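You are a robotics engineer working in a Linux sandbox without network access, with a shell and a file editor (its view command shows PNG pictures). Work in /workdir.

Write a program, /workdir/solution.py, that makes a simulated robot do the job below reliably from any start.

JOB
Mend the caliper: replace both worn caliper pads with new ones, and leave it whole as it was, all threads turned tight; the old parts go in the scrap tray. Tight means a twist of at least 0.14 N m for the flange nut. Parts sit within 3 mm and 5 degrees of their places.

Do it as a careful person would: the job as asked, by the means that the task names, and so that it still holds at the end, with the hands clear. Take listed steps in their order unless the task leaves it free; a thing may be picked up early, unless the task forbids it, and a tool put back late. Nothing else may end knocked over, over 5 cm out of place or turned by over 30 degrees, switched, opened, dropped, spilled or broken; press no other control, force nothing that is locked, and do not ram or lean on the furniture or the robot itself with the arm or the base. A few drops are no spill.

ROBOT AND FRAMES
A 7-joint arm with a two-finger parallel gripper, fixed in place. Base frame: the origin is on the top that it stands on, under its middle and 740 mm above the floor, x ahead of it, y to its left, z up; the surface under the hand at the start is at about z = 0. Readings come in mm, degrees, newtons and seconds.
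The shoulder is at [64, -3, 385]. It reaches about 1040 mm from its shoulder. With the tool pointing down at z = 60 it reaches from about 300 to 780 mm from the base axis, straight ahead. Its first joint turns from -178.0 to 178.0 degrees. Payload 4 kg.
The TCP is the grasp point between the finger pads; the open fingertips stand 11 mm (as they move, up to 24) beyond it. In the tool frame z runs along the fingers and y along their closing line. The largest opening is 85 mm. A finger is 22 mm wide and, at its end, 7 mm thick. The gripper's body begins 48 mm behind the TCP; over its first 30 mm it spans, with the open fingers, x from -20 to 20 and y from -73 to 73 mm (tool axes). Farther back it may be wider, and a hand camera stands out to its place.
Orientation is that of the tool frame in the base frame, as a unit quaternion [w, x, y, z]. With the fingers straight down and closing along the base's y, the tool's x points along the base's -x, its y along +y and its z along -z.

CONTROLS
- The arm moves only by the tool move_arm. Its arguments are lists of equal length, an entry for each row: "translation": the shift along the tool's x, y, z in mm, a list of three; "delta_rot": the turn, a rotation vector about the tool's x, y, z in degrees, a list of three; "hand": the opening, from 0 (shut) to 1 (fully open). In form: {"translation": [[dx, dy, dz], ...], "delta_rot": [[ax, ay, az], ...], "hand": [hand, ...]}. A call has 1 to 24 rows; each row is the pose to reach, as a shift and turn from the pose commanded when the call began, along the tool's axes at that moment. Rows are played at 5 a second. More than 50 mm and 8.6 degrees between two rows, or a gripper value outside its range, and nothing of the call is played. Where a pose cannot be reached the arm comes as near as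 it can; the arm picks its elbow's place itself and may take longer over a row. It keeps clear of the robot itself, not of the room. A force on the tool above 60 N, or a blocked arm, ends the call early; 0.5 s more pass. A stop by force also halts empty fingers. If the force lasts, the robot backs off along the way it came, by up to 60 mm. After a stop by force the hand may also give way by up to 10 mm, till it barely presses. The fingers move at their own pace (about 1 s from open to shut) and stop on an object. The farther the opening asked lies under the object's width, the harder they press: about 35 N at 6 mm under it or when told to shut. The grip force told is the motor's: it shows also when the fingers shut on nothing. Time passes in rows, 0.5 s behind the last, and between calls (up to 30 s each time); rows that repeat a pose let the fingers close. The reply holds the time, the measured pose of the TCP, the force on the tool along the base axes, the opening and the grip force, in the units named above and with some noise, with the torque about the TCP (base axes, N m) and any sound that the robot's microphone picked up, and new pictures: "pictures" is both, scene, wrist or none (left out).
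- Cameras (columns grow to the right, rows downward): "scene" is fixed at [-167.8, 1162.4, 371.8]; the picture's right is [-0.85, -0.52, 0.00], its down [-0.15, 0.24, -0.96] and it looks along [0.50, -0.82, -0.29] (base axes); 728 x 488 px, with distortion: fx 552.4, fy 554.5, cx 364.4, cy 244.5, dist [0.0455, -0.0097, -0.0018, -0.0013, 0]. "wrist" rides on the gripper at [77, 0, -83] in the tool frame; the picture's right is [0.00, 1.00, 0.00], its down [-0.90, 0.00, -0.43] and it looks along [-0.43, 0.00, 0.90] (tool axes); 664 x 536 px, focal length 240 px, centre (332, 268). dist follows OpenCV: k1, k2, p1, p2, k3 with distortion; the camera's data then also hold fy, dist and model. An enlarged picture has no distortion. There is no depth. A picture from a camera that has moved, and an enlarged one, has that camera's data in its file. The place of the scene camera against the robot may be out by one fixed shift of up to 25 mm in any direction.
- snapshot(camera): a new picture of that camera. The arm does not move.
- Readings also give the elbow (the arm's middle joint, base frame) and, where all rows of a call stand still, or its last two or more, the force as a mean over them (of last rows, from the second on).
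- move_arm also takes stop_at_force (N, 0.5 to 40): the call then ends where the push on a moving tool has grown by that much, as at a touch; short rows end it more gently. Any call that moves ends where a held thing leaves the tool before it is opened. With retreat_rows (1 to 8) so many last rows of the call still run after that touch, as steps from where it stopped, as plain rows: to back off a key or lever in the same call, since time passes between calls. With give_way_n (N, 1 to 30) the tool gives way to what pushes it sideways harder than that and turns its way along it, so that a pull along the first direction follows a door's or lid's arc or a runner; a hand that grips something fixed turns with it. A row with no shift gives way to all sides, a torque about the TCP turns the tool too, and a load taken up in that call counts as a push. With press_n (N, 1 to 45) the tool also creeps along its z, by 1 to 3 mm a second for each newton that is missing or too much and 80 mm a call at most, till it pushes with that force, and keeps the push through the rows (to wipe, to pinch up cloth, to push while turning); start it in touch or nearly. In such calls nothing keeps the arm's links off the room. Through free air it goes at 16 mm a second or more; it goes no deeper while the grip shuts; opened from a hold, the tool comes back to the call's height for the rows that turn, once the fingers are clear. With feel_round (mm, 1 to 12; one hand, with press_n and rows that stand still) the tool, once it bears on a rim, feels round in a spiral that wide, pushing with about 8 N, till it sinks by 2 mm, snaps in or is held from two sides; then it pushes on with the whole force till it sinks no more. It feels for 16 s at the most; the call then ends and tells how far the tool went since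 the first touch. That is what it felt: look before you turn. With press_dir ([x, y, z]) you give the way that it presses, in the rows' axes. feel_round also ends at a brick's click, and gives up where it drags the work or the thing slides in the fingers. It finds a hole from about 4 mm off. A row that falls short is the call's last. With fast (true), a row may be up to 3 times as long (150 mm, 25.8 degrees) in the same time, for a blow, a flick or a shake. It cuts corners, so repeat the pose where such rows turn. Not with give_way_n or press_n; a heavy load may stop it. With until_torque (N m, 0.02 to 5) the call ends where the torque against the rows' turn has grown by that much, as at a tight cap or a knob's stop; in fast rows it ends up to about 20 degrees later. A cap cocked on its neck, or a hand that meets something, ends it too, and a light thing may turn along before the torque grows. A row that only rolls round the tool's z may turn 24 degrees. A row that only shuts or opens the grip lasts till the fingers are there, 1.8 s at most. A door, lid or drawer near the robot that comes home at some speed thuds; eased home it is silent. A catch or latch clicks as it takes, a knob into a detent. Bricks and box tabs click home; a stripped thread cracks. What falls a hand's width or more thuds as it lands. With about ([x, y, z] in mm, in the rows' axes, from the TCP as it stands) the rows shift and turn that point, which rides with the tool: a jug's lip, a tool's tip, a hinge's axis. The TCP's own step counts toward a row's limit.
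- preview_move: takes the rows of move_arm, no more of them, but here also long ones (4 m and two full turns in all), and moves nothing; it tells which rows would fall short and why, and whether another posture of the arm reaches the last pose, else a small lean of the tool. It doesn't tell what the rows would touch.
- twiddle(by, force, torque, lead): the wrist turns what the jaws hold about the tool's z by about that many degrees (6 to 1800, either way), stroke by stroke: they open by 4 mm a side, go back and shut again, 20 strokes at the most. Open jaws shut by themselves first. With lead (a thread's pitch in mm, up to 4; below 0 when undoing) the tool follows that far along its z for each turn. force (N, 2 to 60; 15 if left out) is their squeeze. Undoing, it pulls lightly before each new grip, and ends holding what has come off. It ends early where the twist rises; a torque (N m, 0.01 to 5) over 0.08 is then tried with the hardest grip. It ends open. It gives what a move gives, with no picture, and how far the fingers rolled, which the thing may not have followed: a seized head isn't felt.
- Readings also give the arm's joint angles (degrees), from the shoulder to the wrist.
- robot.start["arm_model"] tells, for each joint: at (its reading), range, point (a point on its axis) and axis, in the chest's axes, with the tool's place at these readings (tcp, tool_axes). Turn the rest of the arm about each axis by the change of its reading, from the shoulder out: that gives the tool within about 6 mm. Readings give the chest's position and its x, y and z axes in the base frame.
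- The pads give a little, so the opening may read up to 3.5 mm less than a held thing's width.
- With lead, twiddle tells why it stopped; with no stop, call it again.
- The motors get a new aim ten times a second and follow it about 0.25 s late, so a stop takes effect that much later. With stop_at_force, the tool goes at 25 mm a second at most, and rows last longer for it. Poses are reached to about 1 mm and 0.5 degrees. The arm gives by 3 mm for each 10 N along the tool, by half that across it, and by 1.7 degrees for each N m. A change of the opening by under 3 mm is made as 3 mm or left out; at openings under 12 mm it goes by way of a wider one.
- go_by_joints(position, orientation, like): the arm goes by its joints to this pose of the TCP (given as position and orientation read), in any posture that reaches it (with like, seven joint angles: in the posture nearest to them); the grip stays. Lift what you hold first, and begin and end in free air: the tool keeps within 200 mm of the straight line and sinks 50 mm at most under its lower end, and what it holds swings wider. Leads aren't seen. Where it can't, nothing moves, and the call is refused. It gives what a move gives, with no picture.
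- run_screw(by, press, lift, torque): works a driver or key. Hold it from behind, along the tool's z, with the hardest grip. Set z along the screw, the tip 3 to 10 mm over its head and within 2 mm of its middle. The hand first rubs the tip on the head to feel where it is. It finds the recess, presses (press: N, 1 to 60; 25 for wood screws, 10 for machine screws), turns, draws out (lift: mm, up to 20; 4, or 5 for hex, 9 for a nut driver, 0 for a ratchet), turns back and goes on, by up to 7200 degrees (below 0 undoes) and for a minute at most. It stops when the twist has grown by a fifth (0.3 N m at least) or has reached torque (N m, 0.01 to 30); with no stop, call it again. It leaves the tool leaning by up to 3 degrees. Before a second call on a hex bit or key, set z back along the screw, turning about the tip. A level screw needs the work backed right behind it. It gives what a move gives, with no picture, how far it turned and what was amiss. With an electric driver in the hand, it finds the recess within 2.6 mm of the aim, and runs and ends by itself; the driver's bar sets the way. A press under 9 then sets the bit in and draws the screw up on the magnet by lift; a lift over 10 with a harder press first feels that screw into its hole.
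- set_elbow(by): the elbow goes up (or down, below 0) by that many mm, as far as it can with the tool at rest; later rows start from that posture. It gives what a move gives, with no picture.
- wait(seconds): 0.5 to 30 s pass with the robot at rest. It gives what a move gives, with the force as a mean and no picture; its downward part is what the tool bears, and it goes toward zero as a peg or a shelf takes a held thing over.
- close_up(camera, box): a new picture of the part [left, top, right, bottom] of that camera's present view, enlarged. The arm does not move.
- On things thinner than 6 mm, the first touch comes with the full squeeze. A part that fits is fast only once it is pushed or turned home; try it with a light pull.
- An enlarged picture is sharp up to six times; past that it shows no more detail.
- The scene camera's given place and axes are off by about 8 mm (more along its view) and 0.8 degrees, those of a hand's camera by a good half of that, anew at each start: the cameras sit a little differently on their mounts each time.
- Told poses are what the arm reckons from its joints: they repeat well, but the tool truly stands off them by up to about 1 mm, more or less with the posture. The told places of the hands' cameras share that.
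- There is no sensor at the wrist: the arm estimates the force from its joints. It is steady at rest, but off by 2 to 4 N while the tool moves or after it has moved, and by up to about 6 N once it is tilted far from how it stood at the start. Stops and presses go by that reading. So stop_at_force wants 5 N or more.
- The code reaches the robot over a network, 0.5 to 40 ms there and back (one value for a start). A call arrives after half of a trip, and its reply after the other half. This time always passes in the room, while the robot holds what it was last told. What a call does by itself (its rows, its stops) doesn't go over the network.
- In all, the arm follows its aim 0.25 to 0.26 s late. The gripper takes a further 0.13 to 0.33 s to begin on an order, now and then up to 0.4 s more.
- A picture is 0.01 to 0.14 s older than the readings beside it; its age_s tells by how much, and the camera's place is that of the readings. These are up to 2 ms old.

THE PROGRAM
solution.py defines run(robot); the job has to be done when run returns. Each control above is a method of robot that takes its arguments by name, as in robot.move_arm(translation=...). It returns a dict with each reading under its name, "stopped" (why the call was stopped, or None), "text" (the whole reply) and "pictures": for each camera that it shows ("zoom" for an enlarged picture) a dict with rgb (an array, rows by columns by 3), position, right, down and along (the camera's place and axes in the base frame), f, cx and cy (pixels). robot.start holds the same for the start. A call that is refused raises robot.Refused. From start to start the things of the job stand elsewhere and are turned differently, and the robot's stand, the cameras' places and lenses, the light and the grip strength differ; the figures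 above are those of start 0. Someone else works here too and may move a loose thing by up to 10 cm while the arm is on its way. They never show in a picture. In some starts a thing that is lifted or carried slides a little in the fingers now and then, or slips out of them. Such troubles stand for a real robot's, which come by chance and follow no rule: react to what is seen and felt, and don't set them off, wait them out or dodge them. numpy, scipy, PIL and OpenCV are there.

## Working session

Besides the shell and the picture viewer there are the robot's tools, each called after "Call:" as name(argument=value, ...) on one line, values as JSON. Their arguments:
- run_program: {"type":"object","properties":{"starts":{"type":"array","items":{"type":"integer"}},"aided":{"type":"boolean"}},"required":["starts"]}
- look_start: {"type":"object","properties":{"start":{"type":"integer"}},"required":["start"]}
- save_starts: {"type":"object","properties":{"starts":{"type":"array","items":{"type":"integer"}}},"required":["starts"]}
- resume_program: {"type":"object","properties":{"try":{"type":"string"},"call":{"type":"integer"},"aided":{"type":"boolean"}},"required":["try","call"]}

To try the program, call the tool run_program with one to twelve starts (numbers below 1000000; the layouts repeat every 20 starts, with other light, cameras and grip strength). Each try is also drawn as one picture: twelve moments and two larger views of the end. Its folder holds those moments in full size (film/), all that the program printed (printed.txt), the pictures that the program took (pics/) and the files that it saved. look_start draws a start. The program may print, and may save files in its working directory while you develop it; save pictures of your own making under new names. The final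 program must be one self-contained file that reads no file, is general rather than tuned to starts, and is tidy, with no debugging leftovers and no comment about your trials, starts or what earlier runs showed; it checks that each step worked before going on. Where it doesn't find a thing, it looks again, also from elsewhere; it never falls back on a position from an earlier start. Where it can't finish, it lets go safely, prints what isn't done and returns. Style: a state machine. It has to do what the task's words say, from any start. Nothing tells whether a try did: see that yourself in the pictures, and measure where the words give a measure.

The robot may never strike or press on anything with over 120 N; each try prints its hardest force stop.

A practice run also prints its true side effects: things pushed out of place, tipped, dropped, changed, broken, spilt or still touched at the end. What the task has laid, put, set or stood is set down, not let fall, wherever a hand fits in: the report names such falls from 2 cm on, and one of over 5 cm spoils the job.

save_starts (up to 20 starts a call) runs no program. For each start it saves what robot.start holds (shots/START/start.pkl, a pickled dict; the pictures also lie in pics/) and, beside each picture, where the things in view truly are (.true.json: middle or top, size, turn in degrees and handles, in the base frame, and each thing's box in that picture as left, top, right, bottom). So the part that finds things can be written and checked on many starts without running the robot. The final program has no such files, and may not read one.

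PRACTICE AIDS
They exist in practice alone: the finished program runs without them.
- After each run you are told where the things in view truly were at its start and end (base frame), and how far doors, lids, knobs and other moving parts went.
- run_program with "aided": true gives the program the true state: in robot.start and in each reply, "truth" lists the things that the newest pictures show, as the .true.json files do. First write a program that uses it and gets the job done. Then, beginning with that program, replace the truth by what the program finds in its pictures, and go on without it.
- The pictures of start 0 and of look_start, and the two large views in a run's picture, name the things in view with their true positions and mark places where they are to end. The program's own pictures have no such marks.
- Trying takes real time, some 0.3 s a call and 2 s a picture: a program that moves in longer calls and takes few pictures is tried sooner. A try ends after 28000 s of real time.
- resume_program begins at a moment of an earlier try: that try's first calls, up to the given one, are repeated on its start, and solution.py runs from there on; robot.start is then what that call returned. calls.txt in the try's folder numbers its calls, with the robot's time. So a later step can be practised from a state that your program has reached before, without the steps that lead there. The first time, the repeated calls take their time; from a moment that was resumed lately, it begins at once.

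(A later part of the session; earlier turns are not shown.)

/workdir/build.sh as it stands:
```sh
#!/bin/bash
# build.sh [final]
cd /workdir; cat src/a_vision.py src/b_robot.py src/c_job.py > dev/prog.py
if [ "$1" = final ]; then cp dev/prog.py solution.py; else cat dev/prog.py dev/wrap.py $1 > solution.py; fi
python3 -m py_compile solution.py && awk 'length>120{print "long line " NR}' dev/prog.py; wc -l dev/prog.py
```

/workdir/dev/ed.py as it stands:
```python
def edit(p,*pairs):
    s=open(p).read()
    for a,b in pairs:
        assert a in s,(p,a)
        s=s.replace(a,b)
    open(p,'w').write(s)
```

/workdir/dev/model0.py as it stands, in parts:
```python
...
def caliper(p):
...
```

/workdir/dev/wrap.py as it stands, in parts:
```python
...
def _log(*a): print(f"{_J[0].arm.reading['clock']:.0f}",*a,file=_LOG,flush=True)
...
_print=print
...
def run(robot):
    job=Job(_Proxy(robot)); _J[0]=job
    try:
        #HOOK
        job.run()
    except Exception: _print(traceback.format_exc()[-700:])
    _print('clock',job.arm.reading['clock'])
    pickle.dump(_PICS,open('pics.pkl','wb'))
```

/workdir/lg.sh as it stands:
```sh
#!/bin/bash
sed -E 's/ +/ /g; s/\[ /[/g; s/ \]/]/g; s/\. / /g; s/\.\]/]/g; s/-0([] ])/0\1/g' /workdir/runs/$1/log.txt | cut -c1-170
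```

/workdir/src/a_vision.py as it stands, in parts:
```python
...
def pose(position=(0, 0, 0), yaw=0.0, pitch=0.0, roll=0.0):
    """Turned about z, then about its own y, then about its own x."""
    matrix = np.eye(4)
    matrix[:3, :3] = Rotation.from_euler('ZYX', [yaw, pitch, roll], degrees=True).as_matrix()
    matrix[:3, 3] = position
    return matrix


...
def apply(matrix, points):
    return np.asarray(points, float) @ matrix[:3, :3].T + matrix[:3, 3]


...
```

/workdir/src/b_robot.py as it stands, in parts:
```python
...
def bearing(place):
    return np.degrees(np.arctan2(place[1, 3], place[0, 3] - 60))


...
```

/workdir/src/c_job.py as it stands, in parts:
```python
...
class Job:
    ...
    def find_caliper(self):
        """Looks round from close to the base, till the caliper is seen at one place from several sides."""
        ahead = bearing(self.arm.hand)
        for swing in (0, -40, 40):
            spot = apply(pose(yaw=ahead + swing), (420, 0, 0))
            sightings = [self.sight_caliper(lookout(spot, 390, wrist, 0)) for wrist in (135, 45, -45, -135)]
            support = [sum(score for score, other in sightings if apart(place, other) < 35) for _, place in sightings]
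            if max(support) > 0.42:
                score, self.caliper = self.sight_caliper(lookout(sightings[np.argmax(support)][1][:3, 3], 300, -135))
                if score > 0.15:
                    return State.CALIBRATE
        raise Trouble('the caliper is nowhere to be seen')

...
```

Call:
run_program(starts=[2,4,9,11,13,15,17,21,32,35,44,47], aided=true)

```text
start 2: the program ran to its end; ended at 316 s after 115 calls; force stops 0; side effects: none; picture: runs/017_start2/film.png
truly, at the start (base frame, mm): pad retainer middle [275.0, 430.0, 92.0], turned -90.0 degrees; new caliper pad middle [236.0, 200.0, 45.0], turned -90.0 degrees; new caliper pad middle [311.0, 200.0, 45.0], turned -90.0 degrees; flange nut middle [275.0, 500.0, 104.0], turned -90.0 degrees; flange nut middle [275.0, 360.0, 104.0], turned -90.0 degrees; worn caliper pad middle [256.0, 430.0, 73.0], turned -90.0 degrees; worn caliper pad middle [294.0, 430.0, 73.0], turned 90.0 degrees; scrap top [275.0, 680.0, 16.0], turned -90.0 degrees; brake caliper middle [275.0, 430.0, 63.0], turned -90.0 degrees; caliper board middle [305.0, 430.0, 13.0], turned -90.0 degrees; caliper leaflet middle [580.0, 430.0, 133.0], turned -90.0 degrees
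truly, at the end (base frame, mm): pad retainer middle [275.0, 430.0, 92.0], turned -90.0 degrees; new caliper pad middle [236.0, 200.0, 45.0], turned -90.0 degrees; new caliper pad middle [311.0, 200.0, 45.0], turned -90.0 degrees; flange nut middle [387.0, 331.0, 18.0], turned 30.0 degrees; worn caliper pad middle [256.0, 430.0, 73.0], turned -90.0 degrees; worn caliper pad middle [294.0, 430.0, 73.0], turned 90.0 degrees; scrap top [275.0, 680.0, 16.0], turned -90.0 degrees; brake caliper middle [275.0, 430.0, 63.0], turned -90.0 degrees; caliper board middle [305.0, 430.0, 13.0], turned -90.0 degrees; scrap tray middle [275.0, 680.0, 27.0], turned -90.0 degrees; caliper leaflet middle [580.0, 430.0, 133.0], turned -90.0 degrees
 in take
    self.locate(part)
    ~~~~~~~~~~~^^^^^^
  File "solution.py", line 873, in locate
    if self.sight(part):
       ~~~~~~~~~~^^^^^^
  File "solution.py", line 841, in sight
    score, place = best_fit(part.shape, guesses, [view], part.slack, part.kind.reach, self.things(part))
                   ~~~~~~~~^^^^^^^^^^^^^^^^^^^^^^^^^^^^^^^^^^^^^^^^^^^^^^^^^^^^^^^^^^^^^^^^^^^^^^^^^^^^^
  File "solution.py", line 1255, in best_fit
    s,p=_bf(shape,guesses,views,slack,reach,others,pivot)
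        ~~~^^^^^^^^^^^^^^^^^^^^^^^^^^^^^^^^^^^^^^^^^^^^^^
  File "solution.py", line 451, in best_fit
    if max(scores) <= 1.05 * score:
       ~~~^^^^^^^^
ValueError: max() iterable argument is empty

clock 316.0

start 4: the program ran to its end; ended at 318 s after 114 calls; force stops 0; side effects: none; picture: runs/017_start4/film.png
truly, at the start (base frame, mm): pad retainer middle [225.0, 530.0, 92.0], turned -90.0 degrees; new caliper pad middle [185.0, 300.0, 45.0], turned -90.0 degrees; new caliper pad middle [260.0, 300.0, 45.0], turned -90.0 degrees; flange nut middle [225.0, 600.0, 104.0], turned -90.0 degrees; flange nut middle [225.0, 460.0, 104.0], turned -90.0 degrees; worn caliper pad middle [206.0, 530.0, 73.0], turned -90.0 degrees; worn caliper pad middle [244.0, 530.0, 73.0], turned 90.0 degrees; scrap top [225.0, 780.0, 16.0], turned -90.0 degrees; brake caliper middle [225.0, 530.0, 63.0], turned -90.0 degrees; caliper board middle [255.0, 530.0, 13.0], turned -90.0 degrees; caliper leaflet middle [529.0, 534.0, 133.0], turned -89.0 degrees
truly, at the end (base frame, mm): pad retainer middle [225.0, 530.0, 92.0], turned -90.0 degrees; new caliper pad middle [185.0, 300.0, 45.0], turned -90.0 degrees; new caliper pad middle [260.0, 300.0, 45.0], turned -90.0 degrees; flange nut middle [337.0, 381.0, 18.0], turned 30.0 degrees; flange nut middle [337.0, 431.0, 18.0], turned 30.0 degrees; worn caliper pad middle [206.0, 530.0, 73.0], turned -90.0 degrees; worn caliper pad middle [244.0, 530.0, 73.0], turned 90.0 degrees; scrap top [225.0, 780.0, 16.0], turned -90.0 degrees; brake caliper middle [225.0, 530.0, 63.0], turned -90.0 degrees; caliper board middle [255.0, 530.0, 13.0], turned -90.0 degrees; scrap tray middle [225.0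, 780.0, 27.0], turned -90.0 degrees; caliper leaflet middle [529.0, 534.0, 133.0], turned -89.0 degrees
 in take
    self.locate(part)
    ~~~~~~~~~~~^^^^^^
  File "solution.py", line 873, in locate
    if self.sight(part):
       ~~~~~~~~~~^^^^^^
  File "solution.py", line 841, in sight
    score, place = best_fit(part.shape, guesses, [view], part.slack, part.kind.reach, self.things(part))
                   ~~~~~~~~^^^^^^^^^^^^^^^^^^^^^^^^^^^^^^^^^^^^^^^^^^^^^^^^^^^^^^^^^^^^^^^^^^^^^^^^^^^^^
  File "solution.py", line 1255, in best_fit
    s,p=_bf(shape,guesses,views,slack,reach,others,pivot)
        ~~~^^^^^^^^^^^^^^^^^^^^^^^^^^^^^^^^^^^^^^^^^^^^^^
  File "solution.py", line 451, in best_fit
    if max(scores) <= 1.05 * score:
       ~~~^^^^^^^^
ValueError: max() iterable argument is empty

clock 317.7

start 9: the program ran to its end; ended at 313 s after 114 calls; force stops 0; side effects: none; picture: runs/017_start9/film.png
truly, at the start (base frame, mm): pad retainer middle [275.0, 480.0, 92.0], turned -90.0 degrees; new caliper pad middle [235.0, 250.0, 45.0], turned -90.0 degrees; new caliper pad middle [310.0, 250.0, 45.0], turned -90.0 degrees; flange nut middle [275.0, 550.0, 104.0], turned -90.0 degrees; flange nut middle [275.0, 410.0, 104.0], turned -90.0 degrees; worn caliper pad middle [256.0, 480.0, 73.0], turned -90.0 degrees; worn caliper pad middle [294.0, 480.0, 73.0], turned 90.0 degrees; scrap top [275.0, 730.0, 16.0], turned -90.0 degrees; brake caliper middle [275.0, 480.0, 63.0], turned -90.0 degrees
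truly, at the end (base frame, mm): pad retainer middle [275.0, 480.0, 92.0], turned -90.0 degrees; new caliper pad middle [235.0, 250.0, 45.0], turned -90.0 degrees; new caliper pad middle [310.0, 250.0, 45.0], turned -90.0 degrees; flange nut middle [387.0, 331.0, 18.0], turned 30.0 degrees; flange nut middle [387.0, 381.0, 18.0], turned 30.0 degrees; worn caliper pad middle [256.0, 480.0, 73.0], turned -90.0 degrees; worn caliper pad middle [294.0, 480.0, 73.0], turned 90.0 degrees; scrap top [275.0, 730.0, 16.0], turned -90.0 degrees; brake caliper middle [275.0, 480.0, 63.0], turned -90.0 degrees; caliper board middle [305.0, 480.0, 13.0], turned -90.0 degrees; scrap tray middle [275.0, 730.0, 27.0], turned -90.0 degrees; caliper leaflet middle [568.0, 470.0, 133.0], turned -90.0 degrees
 in take
    self.locate(part)
    ~~~~~~~~~~~^^^^^^
  File "solution.py", line 873, in locate
    if self.sight(part):
       ~~~~~~~~~~^^^^^^
  File "solution.py", line 841, in sight
    score, place = best_fit(part.shape, guesses, [view], part.slack, part.kind.reach, self.things(part))
                   ~~~~~~~~^^^^^^^^^^^^^^^^^^^^^^^^^^^^^^^^^^^^^^^^^^^^^^^^^^^^^^^^^^^^^^^^^^^^^^^^^^^^^
  File "solution.py", line 1255, in best_fit
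    s,p=_bf(shape,guesses,views,slack,reach,others,pivot)
        ~~~^^^^^^^^^^^^^^^^^^^^^^^^^^^^^^^^^^^^^^^^^^^^^^
  File "solution.py", line 451, in best_fit
    if max(scores) <= 1.05 * score:
       ~~~^^^^^^^^
ValueError: max() iterable argument is empty

clock 312.8

start 11: the program ran to its end; ended at 328 s after 117 calls; force stops 0; side effects: none; picture: runs/017_start11/film.png
truly, at the start (base frame, mm): pad retainer middle [275.0, 480.0, 92.0], turned -90.0 degrees; new caliper pad middle [235.0, 250.0, 45.0], turned -90.0 degrees; new caliper pad middle [310.0, 250.0, 45.0], turned -90.0 degrees; flange nut middle [275.0, 550.0, 104.0], turned -90.0 degrees; flange nut middle [275.0, 410.0, 104.0], turned -90.0 degrees; worn caliper pad middle [256.0, 480.0, 73.0], turned -90.0 degrees; worn caliper pad middle [294.0, 480.0, 73.0], turned 90.0 degrees; scrap top [275.0, 730.0, 16.0], turned -90.0 degrees; brake caliper middle [275.0, 480.0, 63.0], turned -90.0 degrees; caliper board middle [305.0, 480.0, 13.0], turned -90.0 degrees
truly, at the end (base frame, mm): pad retainer middle [275.0, 480.0, 92.0], turned -90.0 degrees; new caliper pad middle [235.0, 250.0, 45.0], turned -90.0 degrees; new caliper pad middle [310.0, 250.0, 45.0], turned -90.0 degrees; flange nut middle [388.0, 381.0, 18.0], turned -90.0 degrees; worn caliper pad middle [256.0, 480.0, 73.0], turned -90.0 degrees; worn caliper pad middle [294.0, 480.0, 73.0], turned 90.0 degrees; scrap top [275.0, 730.0, 16.0], turned -90.0 degrees; brake caliper middle [275.0, 480.0, 63.0], turned -90.0 degrees; caliper board middle [305.0, 480.0, 13.0], turned -90.0 degrees; scrap tray middle [275.0, 730.0, 27.0], turned -90.0 degrees; caliper leaflet middle [577.0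, 487.0, 133.0], turned -89.0 degrees
 in take
    self.locate(part)
    ~~~~~~~~~~~^^^^^^
  File "solution.py", line 873, in locate
    if self.sight(part):
       ~~~~~~~~~~^^^^^^
  File "solution.py", line 841, in sight
    score, place = best_fit(part.shape, guesses, [view], part.slack, part.kind.reach, self.things(part))
                   ~~~~~~~~^^^^^^^^^^^^^^^^^^^^^^^^^^^^^^^^^^^^^^^^^^^^^^^^^^^^^^^^^^^^^^^^^^^^^^^^^^^^^
  File "solution.py", line 1255, in best_fit
    s,p=_bf(shape,guesses,views,slack,reach,others,pivot)
        ~~~^^^^^^^^^^^^^^^^^^^^^^^^^^^^^^^^^^^^^^^^^^^^^^
  File "solution.py", line 451, in best_fit
    if max(scores) <= 1.05 * score:
       ~~~^^^^^^^^
ValueError: max() iterable argument is empty

clock 327.8

start 13: the program ran to its end; ended at 334 s after 117 calls; force stops 0; side effects: none; picture: runs/017_start13/film.png
truly, at the start (base frame, mm): pad retainer middle [225.0, 430.0, 92.0], turned -90.0 degrees; new caliper pad middle [185.0, 200.0, 45.0], turned -90.0 degrees; new caliper pad middle [260.0, 200.0, 45.0], turned -90.0 degrees; flange nut middle [225.0, 500.0, 104.0], turned -90.0 degrees; flange nut middle [225.0, 360.0, 104.0], turned -90.0 degrees; worn caliper pad middle [206.0, 430.0, 73.0], turned -90.0 degrees; worn caliper pad middle [244.0, 430.0, 73.0], turned 90.0 degrees; scrap top [225.0, 680.0, 16.0], turned -90.0 degrees; caliper leaflet middle [520.0, 430.0, 133.0], turned -89.0 degrees; brake caliper middle [225.0, 430.0, 63.0], turned -90.0 degrees; caliper board middle [255.0, 430.0, 13.0], turned -90.0 degrees
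truly, at the end (base frame, mm): pad retainer middle [225.0, 431.0, 92.0], turned -90.0 degrees; new caliper pad middle [186.0, 200.0, 45.0], turned -90.0 degrees; new caliper pad middle [261.0, 200.0, 45.0], turned -90.0 degrees; flange nut middle [336.0, 331.0, 18.0], turned -90.0 degrees; worn caliper pad middle [206.0, 431.0, 73.0], turned -90.0 degrees; worn caliper pad middle [244.0, 431.0, 73.0], turned 90.0 degrees; scrap top [225.0, 680.0, 16.0], turned -90.0 degrees; brake caliper middle [225.0, 431.0, 63.0], turned -90.0 degrees; caliper board middle [255.0, 430.0, 13.0], turned -90.0 degrees; scrap tray middle [225.0, 680.0, 27.0], turned -90.0 degrees; caliper leaflet middle [520.0, 430.0, 133.0], turned -89.0 degrees
 in take
    self.locate(part)
    ~~~~~~~~~~~^^^^^^
  File "solution.py", line 873, in locate
    if self.sight(part):
       ~~~~~~~~~~^^^^^^
  File "solution.py", line 841, in sight
    score, place = best_fit(part.shape, guesses, [view], part.slack, part.kind.reach, self.things(part))
                   ~~~~~~~~^^^^^^^^^^^^^^^^^^^^^^^^^^^^^^^^^^^^^^^^^^^^^^^^^^^^^^^^^^^^^^^^^^^^^^^^^^^^^
  File "solution.py", line 1255, in best_fit
    s,p=_bf(shape,guesses,views,slack,reach,others,pivot)
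        ~~~^^^^^^^^^^^^^^^^^^^^^^^^^^^^^^^^^^^^^^^^^^^^^^
  File "solution.py", line 451, in best_fit
    if max(scores) <= 1.05 * score:
       ~~~^^^^^^^^
ValueError: max() iterable argument is empty

clock 334.3

start 15: the program ran to its end; ended at 319 s after 115 calls; force stops 0; side effects: none; picture: runs/017_start15/film.png
truly, at the start (base frame, mm): pad retainer middle [275.0, 480.0, 92.0], turned -90.0 degrees; new caliper pad middle [235.0, 250.0, 45.0], turned -90.0 degrees; new caliper pad middle [310.0, 250.0, 45.0], turned -90.0 degrees; flange nut middle [275.0, 550.0, 104.0], turned -90.0 degrees; flange nut middle [275.0, 410.0, 104.0], turned -90.0 degrees; worn caliper pad middle [256.0, 480.0, 73.0], turned -90.0 degrees; worn caliper pad middle [294.0, 480.0, 73.0], turned 90.0 degrees; scrap top [275.0, 730.0, 16.0], turned -90.0 degrees; brake caliper middle [275.0, 480.0, 63.0], turned -90.0 degrees; caliper board middle [305.0, 480.0, 13.0], turned -90.0 degrees
truly, at the end (base frame, mm): pad retainer middle [275.0, 480.0, 92.0], turned -90.0 degrees; new caliper pad middle [236.0, 250.0, 45.0], turned -90.0 degrees; new caliper pad middle [311.0, 250.0, 45.0], turned -90.0 degrees; flange nut middle [387.0, 330.0, 18.0], turned 29.0 degrees; flange nut middle [387.0, 381.0, 18.0], turned -90.0 degrees; worn caliper pad middle [256.0, 480.0, 73.0], turned -90.0 degrees; worn caliper pad middle [294.0, 480.0, 73.0], turned 90.0 degrees; scrap top [275.0, 730.0, 16.0], turned -90.0 degrees; brake caliper middle [275.0, 480.0, 63.0], turned -90.0 degrees; caliper board middle [305.0, 480.0, 13.0], turned -90.0 degrees; scrap tray middle [275.0, 730.0, 27.0], turned -90.0 degrees; caliper leaflet middle [577.0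, 454.0, 133.0], turned -91.0 degrees
 in take
    self.locate(part)
    ~~~~~~~~~~~^^^^^^
  File "solution.py", line 873, in locate
    if self.sight(part):
       ~~~~~~~~~~^^^^^^
  File "solution.py", line 841, in sight
    score, place = best_fit(part.shape, guesses, [view], part.slack, part.kind.reach, self.things(part))
                   ~~~~~~~~^^^^^^^^^^^^^^^^^^^^^^^^^^^^^^^^^^^^^^^^^^^^^^^^^^^^^^^^^^^^^^^^^^^^^^^^^^^^^
  File "solution.py", line 1255, in best_fit
    s,p=_bf(shape,guesses,views,slack,reach,others,pivot)
        ~~~^^^^^^^^^^^^^^^^^^^^^^^^^^^^^^^^^^^^^^^^^^^^^^
  File "solution.py", line 451, in best_fit
    if max(scores) <= 1.05 * score:
       ~~~^^^^^^^^
ValueError: max() iterable argument is empty

clock 318.9

start 17: the program ran to its end; ended at 288 s after 112 calls; force stops 0; side effects: none; picture: runs/017_start17/film.png
truly, at the start (base frame, mm): pad retainer middle [225.0, 430.0, 92.0], turned -90.0 degrees; new caliper pad middle [185.0, 200.0, 45.0], turned -90.0 degrees; new caliper pad middle [260.0, 200.0, 45.0], turned -90.0 degrees; flange nut middle [225.0, 500.0, 104.0], turned -90.0 degrees; flange nut middle [225.0, 360.0, 104.0], turned -90.0 degrees; worn caliper pad middle [206.0, 430.0, 73.0], turned -90.0 degrees; worn caliper pad middle [244.0, 430.0, 73.0], turned 90.0 degrees; scrap top [225.0, 680.0, 16.0], turned -90.0 degrees; brake caliper middle [225.0, 430.0, 63.0], turned -90.0 degrees; caliper board middle [255.0, 430.0, 13.0], turned -90.0 degrees; scrap tray middle [225.0, 680.0, 27.0], turned -90.0 degrees
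truly, at the end (base frame, mm): pad retainer middle [225.0, 430.0, 92.0], turned -90.0 degrees; new caliper pad middle [186.0, 200.0, 45.0], turned -90.0 degrees; new caliper pad middle [261.0, 200.0, 45.0], turned -90.0 degrees; flange nut middle [337.0, 280.0, 18.0], turned 150.0 degrees; flange nut middle [338.0, 331.0, 18.0], turned 150.0 degrees; worn caliper pad middle [206.0, 430.0, 73.0], turned -90.0 degrees; worn caliper pad middle [244.0, 430.0, 73.0], turned 90.0 degrees; scrap top [225.0, 680.0, 16.0], turned -90.0 degrees; brake caliper middle [225.0, 430.0, 63.0], turned -90.0 degrees; caliper board middle [255.0, 430.0, 13.0], turned -90.0 degrees; scrap tray middle [225.0, 680.0, 27.0], turned -90.0 degrees; caliper leaflet middle [522.0, 410.0, 133.0], turned -93.0 degrees
 in take
    self.locate(part)
    ~~~~~~~~~~~^^^^^^
  File "solution.py", line 873, in locate
    if self.sight(part):
       ~~~~~~~~~~^^^^^^
  File "solution.py", line 841, in sight
    score, place = best_fit(part.shape, guesses, [view], part.slack, part.kind.reach, self.things(part))
                   ~~~~~~~~^^^^^^^^^^^^^^^^^^^^^^^^^^^^^^^^^^^^^^^^^^^^^^^^^^^^^^^^^^^^^^^^^^^^^^^^^^^^^
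  File "solution.py", line 1255, in best_fit
    s,p=_bf(shape,guesses,views,slack,reach,others,pivot)
        ~~~^^^^^^^^^^^^^^^^^^^^^^^^^^^^^^^^^^^^^^^^^^^^^^
  File "solution.py", line 451, in best_fit
    if max(scores) <= 1.05 * score:
       ~~~^^^^^^^^
ValueError: max() iterable argument is empty

clock 287.7

start 21: the program ran to its end; ended at 312 s after 114 calls; force stops 0; side effects: none; picture: runs/017_start21/film.png
truly, at the start (base frame, mm): pad retainer middle [275.0, 430.0, 92.0], turned -90.0 degrees; new caliper pad middle [235.0, 200.0, 45.0], turned -90.0 degrees; new caliper pad middle [310.0, 200.0, 45.0], turned -90.0 degrees; flange nut middle [275.0, 500.0, 104.0], turned -90.0 degrees; flange nut middle [275.0, 360.0, 104.0], turned -90.0 degrees; worn caliper pad middle [256.0, 430.0, 73.0], turned -90.0 degrees; worn caliper pad middle [294.0, 430.0, 73.0], turned 90.0 degrees; scrap top [275.0, 680.0, 16.0], turned -90.0 degrees; caliper leaflet middle [568.0, 365.0, 133.0], turned -90.0 degrees; brake caliper middle [275.0, 430.0, 63.0], turned -90.0 degrees; caliper board middle [305.0, 430.0, 13.0], turned -90.0 degrees
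truly, at the end (base frame, mm): pad retainer middle [275.0, 430.0, 92.0], turned -90.0 degrees; new caliper pad middle [236.0, 200.0, 45.0], turned -90.0 degrees; new caliper pad middle [311.0, 200.0, 45.0], turned -90.0 degrees; flange nut middle [389.0, 281.0, 18.0], turned 30.0 degrees; flange nut middle [388.0, 331.0, 18.0], turned 30.0 degrees; worn caliper pad middle [256.0, 430.0, 73.0], turned -90.0 degrees; worn caliper pad middle [294.0, 430.0, 73.0], turned 90.0 degrees; scrap top [275.0, 680.0, 16.0], turned -90.0 degrees; brake caliper middle [275.0, 430.0, 63.0], turned -90.0 degrees; caliper board middle [305.0, 430.0, 13.0], turned -90.0 degrees; scrap tray middle [275.0, 680.0, 27.0], turned -90.0 degrees; caliper leaflet middle [568.0, 365.0, 133.0], turned -90.0 degrees
 in take
    self.locate(part)
    ~~~~~~~~~~~^^^^^^
  File "solution.py", line 873, in locate
    if self.sight(part):
       ~~~~~~~~~~^^^^^^
  File "solution.py", line 841, in sight
    score, place = best_fit(part.shape, guesses, [view], part.slack, part.kind.reach, self.things(part))
                   ~~~~~~~~^^^^^^^^^^^^^^^^^^^^^^^^^^^^^^^^^^^^^^^^^^^^^^^^^^^^^^^^^^^^^^^^^^^^^^^^^^^^^
  File "solution.py", line 1255, in best_fit
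    s,p=_bf(shape,guesses,views,slack,reach,others,pivot)
        ~~~^^^^^^^^^^^^^^^^^^^^^^^^^^^^^^^^^^^^^^^^^^^^^^
  File "solution.py", line 451, in best_fit
    if max(scores) <= 1.05 * score:
       ~~~^^^^^^^^
ValueError: max() iterable argument is empty

clock 311.8

start 32: the program ran to its end; ended at 336 s after 125 calls; force stops 0; side effects: none; picture: runs/017_start32/film.png
truly, at the start (base frame, mm): pad retainer middle [225.0, 530.0, 92.0], turned -90.0 degrees; new caliper pad middle [186.0, 300.0, 45.0], turned -90.0 degrees; new caliper pad middle [261.0, 300.0, 45.0], turned -90.0 degrees; flange nut middle [225.0, 600.0, 104.0], turned -90.0 degrees; flange nut middle [225.0, 460.0, 104.0], turned -90.0 degrees; worn caliper pad middle [206.0, 530.0, 73.0], turned -90.0 degrees; worn caliper pad middle [244.0, 530.0, 73.0], turned 90.0 degrees; scrap top [225.0, 780.0, 16.0], turned -90.0 degrees
truly, at the end (base frame, mm): pad retainer middle [225.0, 530.0, 92.0], turned -90.0 degrees; new caliper pad middle [185.0, 300.0, 45.0], turned -90.0 degrees; new caliper pad middle [260.0, 300.0, 45.0], turned -90.0 degrees; flange nut middle [336.0, 430.0, 18.0], turned -90.0 degrees; worn caliper pad middle [206.0, 530.0, 73.0], turned -90.0 degrees; worn caliper pad middle [244.0, 530.0, 73.0], turned 90.0 degrees; scrap top [225.0, 780.0, 16.0], turned -90.0 degrees; brake caliper middle [225.0, 530.0, 63.0], turned -90.0 degrees; caliper board middle [255.0, 530.0, 13.0], turned -90.0 degrees; scrap tray middle [225.0, 780.0, 27.0], turned -90.0 degrees; caliper leaflet middle [517.0, 546.0, 133.0], turned -89.0 degrees
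FIND_CALIPER: stopped in row 4: the arm was blocked (arm near the robot's body); the commanded pose is now the measured one
RECOVER: stopped in row 3: the arm was blocked (arm near the robot's body); the commanded pose is now the measured one
RECOVER: stopped in row 3: the arm was blocked (arm near the robot's body); the commanded pose is now the measured one
 in take
    self.locate(part)
    ~~~~~~~~~~~^^^^^^
  File "solution.py", line 873, in locate
    if self.sight(part):
       ~~~~~~~~~~^^^^^^
  File "solution.py", line 841, in sight
    score, place = best_fit(part.shape, guesses, [view], part.slack, part.kind.reach, self.things(part))
                   ~~~~~~~~^^^^^^^^^^^^^^^^^^^^^^^^^^^^^^^^^^^^^^^^^^^^^^^^^^^^^^^^^^^^^^^^^^^^^^^^^^^^^
  File "solution.py", line 1255, in best_fit
    s,p=_bf(shape,guesses,views,slack,reach,others,pivot)
        ~~~^^^^^^^^^^^^^^^^^^^^^^^^^^^^^^^^^^^^^^^^^^^^^^
  File "solution.py", line 451, in best_fit
    if max(scores) <= 1.05 * score:
       ~~~^^^^^^^^
ValueError: max() iterable argument is empty

clock 335.5

start 35: the program ran to its end; ended at 318 s after 115 calls; force stops 0; side effects: none; picture: runs/017_start35/film.png
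truly, at the start (base frame, mm): pad retainer middle [275.0, 480.0, 92.0], turned -90.0 degrees; new caliper pad middle [235.0, 250.0, 45.0], turned -90.0 degrees; new caliper pad middle [310.0, 250.0, 45.0], turned -90.0 degrees; flange nut middle [275.0, 550.0, 104.0], turned -90.0 degrees; flange nut middle [275.0, 410.0, 104.0], turned -90.0 degrees; worn caliper pad middle [256.0, 480.0, 73.0], turned -90.0 degrees; worn caliper pad middle [294.0, 480.0, 73.0], turned 90.0 degrees; scrap top [275.0, 730.0, 16.0], turned -90.0 degrees; caliper leaflet middle [577.0, 454.0, 133.0], turned -91.0 degrees; brake caliper middle [275.0, 480.0, 63.0], turned -90.0 degrees; blue shorts middle [295.0, -24.0, 33.0], its own corners (two of the hem, then the upper outer ends) [[287.0, -76.0, 1.0], [404.0, -71.0, 1.0], [418.0, 37.0, 3.0], [269.0, 64.0, 3.0]], the middle of its top edge [374.0, -7.0, 1.0], 18% lying open; caliper board middle [305.0, 480.0, 13.0], turned -90.0 degrees
truly, at the end (base frame, mm): pad retainer middle [275.0, 480.0, 92.0], turned -90.0 degrees; new caliper pad middle [236.0, 250.0, 45.0], turned -90.0 degrees; new caliper pad middle [311.0, 250.0, 45.0], turned -90.0 degrees; flange nut middle [387.0, 330.0, 18.0], turned -90.0 degrees; flange nut middle [388.0, 381.0, 18.0], turned 30.0 degrees; worn caliper pad middle [256.0, 480.0, 73.0], turned -90.0 degrees; worn caliper pad middle [294.0, 480.0, 73.0], turned 90.0 degrees; scrap top [275.0, 730.0, 16.0], turned -90.0 degrees; brake caliper middle [275.0, 480.0, 63.0], turned -90.0 degrees; caliper board middle [305.0, 480.0, 13.0], turned -90.0 degrees; scrap tray middle [275.0, 730.0, 27.0], turned -90.0 degrees; caliper leaflet middle [577.0, 454.0, 133.0], turned -91.0 degrees
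 in take
    self.locate(part)
    ~~~~~~~~~~~^^^^^^
  File "solution.py", line 873, in locate
    if self.sight(part):
       ~~~~~~~~~~^^^^^^
  File "solution.py", line 841, in sight
    score, place = best_fit(part.shape, guesses, [view], part.slack, part.kind.reach, self.things(part))
                   ~~~~~~~~^^^^^^^^^^^^^^^^^^^^^^^^^^^^^^^^^^^^^^^^^^^^^^^^^^^^^^^^^^^^^^^^^^^^^^^^^^^^^
  File "solution.py", line 1255, in best_fit
    s,p=_bf(shape,guesses,views,slack,reach,others,pivot)
        ~~~^^^^^^^^^^^^^^^^^^^^^^^^^^^^^^^^^^^^^^^^^^^^^^
  File "solution.py", line 451, in best_fit
    if max(scores) <= 1.05 * score:
       ~~~^^^^^^^^
ValueError: max() iterable argument is empty

clock 318.3

start 44: the program ran to its end; ended at 340 s after 133 calls; force stops 0; side effects: none; picture: runs/017_start44/film.png
truly, at the start (base frame, mm): pad retainer middle [225.0, 530.0, 92.0], turned -90.0 degrees; new caliper pad middle [185.0, 300.0, 45.0], turned -90.0 degrees; new caliper pad middle [260.0, 300.0, 45.0], turned -90.0 degrees; flange nut middle [225.0, 600.0, 104.0], turned -90.0 degrees; flange nut middle [225.0, 460.0, 104.0], turned -90.0 degrees; worn caliper pad middle [206.0, 530.0, 73.0], turned -90.0 degrees; worn caliper pad middle [244.0, 530.0, 73.0], turned 90.0 degrees; scrap top [225.0, 780.0, 16.0], turned -90.0 degrees
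truly, at the end (base frame, mm): pad retainer middle [225.0, 530.0, 92.0], turned -90.0 degrees; new caliper pad middle [185.0, 300.0, 45.0], turned -90.0 degrees; new caliper pad middle [260.0, 300.0, 45.0], turned -90.0 degrees; flange nut middle [337.0, 380.0, 18.0], turned 30.0 degrees; flange nut middle [338.0, 431.0, 18.0], turned 30.0 degrees; worn caliper pad middle [206.0, 530.0, 73.0], turned -90.0 degrees; worn caliper pad middle [244.0, 530.0, 73.0], turned 90.0 degrees; scrap top [225.0, 780.0, 16.0], turned -90.0 degrees; brake caliper middle [225.0, 530.0, 63.0], turned -90.0 degrees; caliper board middle [255.0, 530.0, 13.0], turned -90.0 degrees; scrap tray middle [225.0, 780.0, 27.0], turned -90.0 degrees; caliper leaflet middle [529.0, 534.0, 133.0], turned -89.0 degrees
FIND_CALIPER: stopped in row 10: the arm was blocked (forearm on the robot's body); the commanded pose is now the measured one
RECOVER: stopped in row 4: the arm was blocked (arm near the robot's body); the commanded pose is now the measured one
RECOVER: stopped in row 3: the arm was blocked (arm near the robot's body); the commanded pose is now the measured one
RECOVER: stopped in row 1: the arm was blocked (arm near the robot's body); the commanded pose is now the measured one
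FIND_CALIPER: stopped in row 9: the arm was blocked (arm near the robot's body); the commanded pose is now the measured one
RECOVER: stopped in row 6: the arm was blocked (arm near the robot's body); the commanded pose is now the measured one
RECOVER: stopped in row 3: the arm was blocked (arm near the robot's body); the commanded pose is now the measured one
 in take
    self.locate(part)
    ~~~~~~~~~~~^^^^^^
  File "solution.py", line 873, in locate
    if self.sight(part):
       ~~~~~~~~~~^^^^^^
  File "solution.py", line 841, in sight
    score, place = best_fit(part.shape, guesses, [view], part.slack, part.kind.reach, self.things(part))
                   ~~~~~~~~^^^^^^^^^^^^^^^^^^^^^^^^^^^^^^^^^^^^^^^^^^^^^^^^^^^^^^^^^^^^^^^^^^^^^^^^^^^^^
  File "solution.py", line 1255, in best_fit
    s,p=_bf(shape,guesses,views,slack,reach,others,pivot)
        ~~~^^^^^^^^^^^^^^^^^^^^^^^^^^^^^^^^^^^^^^^^^^^^^^
  File "solution.py", line 451, in best_fit
    if max(scores) <= 1.05 * score:
       ~~~^^^^^^^^
ValueError: max() iterable argument is empty

clock 340.1

start 47: the program ran to its end; ended at 333 s after 116 calls; force stops 0; side effects: none; picture: runs/017_start47/film.png
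truly, at the start (base frame, mm): pad retainer middle [275.0, 480.0, 92.0], turned -90.0 degrees; new caliper pad middle [235.0, 250.0, 45.0], turned -90.0 degrees; new caliper pad middle [310.0, 250.0, 45.0], turned -90.0 degrees; flange nut middle [275.0, 550.0, 104.0], turned -90.0 degrees; flange nut middle [275.0, 410.0, 104.0], turned -90.0 degrees; worn caliper pad middle [256.0, 480.0, 73.0], turned -90.0 degrees; worn caliper pad middle [294.0, 480.0, 73.0], turned 90.0 degrees; scrap top [275.0, 730.0, 16.0], turned -90.0 degrees; caliper leaflet middle [570.0, 447.0, 133.0], turned -88.0 degrees; blue shorts middle [295.0, -24.0, 33.0], its own corners (two of the hem, then the upper outer ends) [[287.0, -76.0, 1.0], [404.0, -71.0, 1.0], [418.0, 37.0, 3.0], [269.0, 64.0, 3.0]], the middle of its top edge [374.0, -7.0, 1.0], 18% lying open
truly, at the end (base frame, mm): pad retainer middle [275.0, 481.0, 92.0], turned -90.0 degrees; new caliper pad middle [236.0, 250.0, 45.0], turned -90.0 degrees; new caliper pad middle [311.0, 250.0, 45.0], turned -90.0 degrees; flange nut middle [387.0, 331.0, 18.0], turned -90.0 degrees; flange nut middle [388.0, 382.0, 18.0], turned -90.0 degrees; worn caliper pad middle [256.0, 480.0, 73.0], turned -90.0 degrees; worn caliper pad middle [294.0, 481.0, 73.0], turned 90.0 degrees; scrap top [275.0, 730.0, 16.0], turned -90.0 degrees; brake caliper middle [275.0, 481.0, 63.0], turned -90.0 degrees; caliper board middle [305.0, 480.0, 13.0], turned -90.0 degrees; scrap tray middle [275.0, 730.0, 27.0], turned -90.0 degrees; caliper leaflet middle [570.0, 447.0, 133.0], turned -88.0 degrees
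 in take
    self.locate(part)
    ~~~~~~~~~~~^^^^^^
  File "solution.py", line 873, in locate
    if self.sight(part):
       ~~~~~~~~~~^^^^^^
  File "solution.py", line 841, in sight
    score, place = best_fit(part.shape, guesses, [view], part.slack, part.kind.reach, self.things(part))
                   ~~~~~~~~^^^^^^^^^^^^^^^^^^^^^^^^^^^^^^^^^^^^^^^^^^^^^^^^^^^^^^^^^^^^^^^^^^^^^^^^^^^^^
  File "solution.py", line 1255, in best_fit
    s,p=_bf(shape,guesses,views,slack,reach,others,pivot)
        ~~~^^^^^^^^^^^^^^^^^^^^^^^^^^^^^^^^^^^^^^^^^^^^^^
  File "solution.py", line 451, in best_fit
    if max(scores) <= 1.05 * score:
       ~~~^^^^^^^^
ValueError: max() iterable argument is empty

clock 333.5
```

```bash
cd /workdir/dev; python3 - <<'E'
from ed import edit
edit('../src/a_vision.py',
("        if max(scores) <= 1.05 * score:","        if max(scores, default=0) <= 1.05 * score:"))
edit('../src/c_job.py',
('''        """Looks round from close to the base, till the caliper is seen at one place from several sides."""
        ahead = bearing(self.arm.hand)
        for swing in (0, -40, 40):
            spot = apply(pose(yaw=ahead + swing), (420, 0, 0))
''','''        """Looks round, well clear of the wall and of the robot's post, till several views agree on the caliper."""
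        for swing in (np.clip(bearing(self.arm.hand), 35, 65), 10, 80, -30):
            spot = apply(pose(yaw=swing), (450, 0, 0))
'''))
edit('wrap.py',("_print(traceback.format_exc()[-700:])","_print(traceback.format_exc()[-200:]); _log(traceback.format_exc())"))
E
cd ..; ./build.sh; for s in 2 13 21 32 35 47; do ./lg.sh 017_start$s | sed -n '2,8p' | cut -c1-70; done
```

```text
1215 dev/prog.py
1 fit caliper pic 1 0.34 [274.2 433.5 12 -0.1 0 0] err [-0.8 3.5 -0.1]
7 fit caliper pic 3 0.46 [277.6 431.7 12 0 0 0] err [2.6 1.7 -0.1] til
12 fit caliper pic 5 0.35 [276.4 427.1 12 -0.2 0 0] err [1.4 -2.9 -0.1
18 fit caliper pic 7 0.40 [272.6 427.9 12 -0.1 0 0] err [-2.4 -2.1 -0.
22 fit caliper pic 9 0.44 [272.8 427.8 12 -0.1 0 0] err [-2.2 -2.2 -0.
22 == CALIBRATE
35 mount [-1.8 -0.8 1.6 0 -0.1 -0.2] caliper [274.5 429.6 11.1 -0.1 0 
2 fit caliper pic 1 0.42 [223.1 432.8 12 0.4 0 0] err [-1.9 2.8 -0.1] 
7 fit caliper pic 3 0.33 [227.2 431.1 12 0.6 0 0] err [2.2 1.1 -0.1] t
13 fit caliper pic 5 0.36 [226.1 427.6 12 0.4 0 0] err [1.1 -2.4 -0.1]
18 fit caliper pic 7 0.31 [222.5 428.6 12 0.6 0 0] err [-2.5 -1.5 -0.1
22 fit caliper pic 9 0.39 [223 430.3 12 0.4 0 0] err [-2 0.3 -0.1] til
22 == CALIBRATE
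36 mount [-2.3 0.9 -1.6 0.2 -0.1 -0.2] caliper [224.6 431.1 11.5 0.2 0
2 fit caliper pic 1 0.41 [268.5 428.3 12 0.4 0 0] err [-6.5 -1.7 -0.1]
7 fit caliper pic 3 0.32 [272.7 432.6 12 0.5 0 0] err [-2.3 2.6 -0.1] 
13 fit caliper pic 5 0.33 [277.2 428.7 12 0.5 0 0] err [2.1 -1.3 -0.1]
18 fit caliper pic 7 0.25 [273.2 423.8 12 0.5 0 0] err [-1.8 -6.2 -0.1
22 fit caliper pic 9 0.39 [277.4 425.8 12 0.5 0 0] err [2.4 -4.2 -0.1]
22 == CALIBRATE
36 mount [-0.7 1.4 3.5 0.4 0.1 -0.3] caliper [275.4 429.6 11.6 0.2 0 0
3 fit caliper pic 1 0.31 [211.2 539.9 12 0 0 0] 
6 !! FIND_CALIPER: stopped in row 4: the arm was blocked (arm near the
6 == RECOVER
7 fingers 85.0 85.3 0.1
8 !! RECOVER: stopped in row 3: the arm was blocked (arm near the robo
8 == RECOVER
8 fingers 85.0 85.3 0.0
2 fit caliper pic 1 0.34 [269.8 479.8 12 -0.5 0 0] err [-5.2 -0.2 -0.1
7 fit caliper pic 3 0.39 [273.6 488.5 12 -0.8 0 0] err [-1.4 8.6 -0.1]
14 fit caliper pic 5 0.28 [281 484.7 12 -0.5 0 0] err [6 4.7 -0.1] til
20 fit caliper pic 7 0.31 [278.3 476.1 12 -0.8 0 0] err [3.3 -3.9 -0.1
24 fit caliper pic 9 0.28 [279.7 472.7 12 -0.5 0 0] err [4.7 -7.3 -0.1
24 == CALIBRATE
37 mount [1 2.1 8.3 -0.3 0.3 -0.2] caliper [275 479.6 11.9 -0.1 0 0] w
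2 fit caliper pic 1 0.17 [517.6 -231.9 12 -90.1 0 0] 
9 fit caliper pic 3 0.03 [531.2 -212.3 12 3 0 0] 
15 fit caliper pic 5 0.39 [273.5 483.7 12 -0.2 0 0] 
20 fit caliper pic 7 0.32 [268.4 489 12 -0.2 0 0] 
26 fit caliper pic 9 0.22 [275.1 475.2 12 -0.1 0 0] err [0.1 -4.8 -0.1
26 == CALIBRATE
40 mount [0.7 -2.6 10.2 -0.4 -0.3 0] caliper [274.6 480.4 11.9 0.1 0 0
```

Call:
run_program(starts=[32,17], aided=true)

```text
start 32: the program ran to its end; ended at 802 s after 394 calls; force stops 0; side effects: none; picture: runs/018_start32/film.png
truly, at the start (base frame, mm): pad retainer middle [225.0, 530.0, 92.0], turned -90.0 degrees; new caliper pad middle [186.0, 300.0, 45.0], turned -90.0 degrees; new caliper pad middle [261.0, 300.0, 45.0], turned -90.0 degrees; flange nut middle [225.0, 600.0, 104.0], turned -90.0 degrees; flange nut middle [225.0, 460.0, 104.0], turned -90.0 degrees; worn caliper pad middle [206.0, 530.0, 73.0], turned -90.0 degrees; worn caliper pad middle [244.0, 530.0, 73.0], turned 90.0 degrees; scrap top [225.0, 780.0, 16.0], turned -90.0 degrees
truly, at the end (base frame, mm): pad retainer middle [225.0, 531.0, 92.0], turned -90.0 degrees; new caliper pad middle [210.0, 531.0, 73.0], turned -90.0 degrees; new caliper pad middle [240.0, 530.0, 73.0], turned 90.0 degrees; flange nut middle [225.0, 600.0, 104.0], turned -111.0 degrees; flange nut middle [225.0, 460.0, 104.0], turned 9.0 degrees; worn caliper pad middle [224.0, 821.0, 20.0], turned -180.0 degrees; worn caliper pad middle [225.0, 749.0, 20.0], turned 0.0 degrees; scrap top [225.0, 780.0, 16.0], turned -90.0 degrees; brake caliper middle [225.0, 530.0, 63.0], turned -90.0 degrees; caliper board middle [255.0, 530.0, 13.0], turned -90.0 degrees; caliper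 leaflet middle [517.0, 546.0, 133.0], turned -89.0 degrees; scrap tray middle [225.0, 780.0, 27.0], turned -90.0 degrees
clock 801.8

start 17: the program ran to its end; ended at 786 s after 409 calls; force stops 0; side effects: none; picture: runs/018_start17/film.png
truly, at the start (base frame, mm): pad retainer middle [225.0, 430.0, 92.0], turned -90.0 degrees; new caliper pad middle [185.0, 200.0, 45.0], turned -90.0 degrees; new caliper pad middle [260.0, 200.0, 45.0], turned -90.0 degrees; flange nut middle [225.0, 500.0, 104.0], turned -90.0 degrees; flange nut middle [225.0, 360.0, 104.0], turned -90.0 degrees; worn caliper pad middle [206.0, 430.0, 73.0], turned -90.0 degrees; worn caliper pad middle [244.0, 430.0, 73.0], turned 90.0 degrees; scrap top [225.0, 680.0, 16.0], turned -90.0 degrees; brake caliper middle [225.0, 430.0, 63.0], turned -90.0 degrees; caliper board middle [255.0, 430.0, 13.0], turned -90.0 degrees; scrap tray middle [225.0, 680.0, 27.0], turned -90.0 degrees
truly, at the end (base frame, mm): pad retainer middle [225.0, 431.0, 92.0], turned -90.0 degrees; new caliper pad middle [239.0, 430.0, 73.0], turned 90.0 degrees; new caliper pad middle [210.0, 430.0, 73.0], turned -90.0 degrees; flange nut middle [225.0, 500.0, 104.0], turned 135.0 degrees; flange nut middle [225.0, 360.0, 104.0], turned 134.0 degrees; worn caliper pad middle [226.0, 719.0, 20.0], turned 180.0 degrees; worn caliper pad middle [225.0, 647.0, 20.0], turned 0.0 degrees; scrap top [225.0, 680.0, 16.0], turned -90.0 degrees; brake caliper middle [225.0, 430.0, 63.0], turned -90.0 degrees; caliper board middle [255.0, 430.0, 13.0], turned -90.0 degrees; caliper leaflet middle [522.0, 410.0, 133.0], turned -93.0 degrees; scrap tray middle [225.0, 680.0, 27.0],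 turned -90.0 degrees
START_NUT: stopped in row 5: the held thing left the tool; the commanded pose is now the measured one
clock 785.9
```

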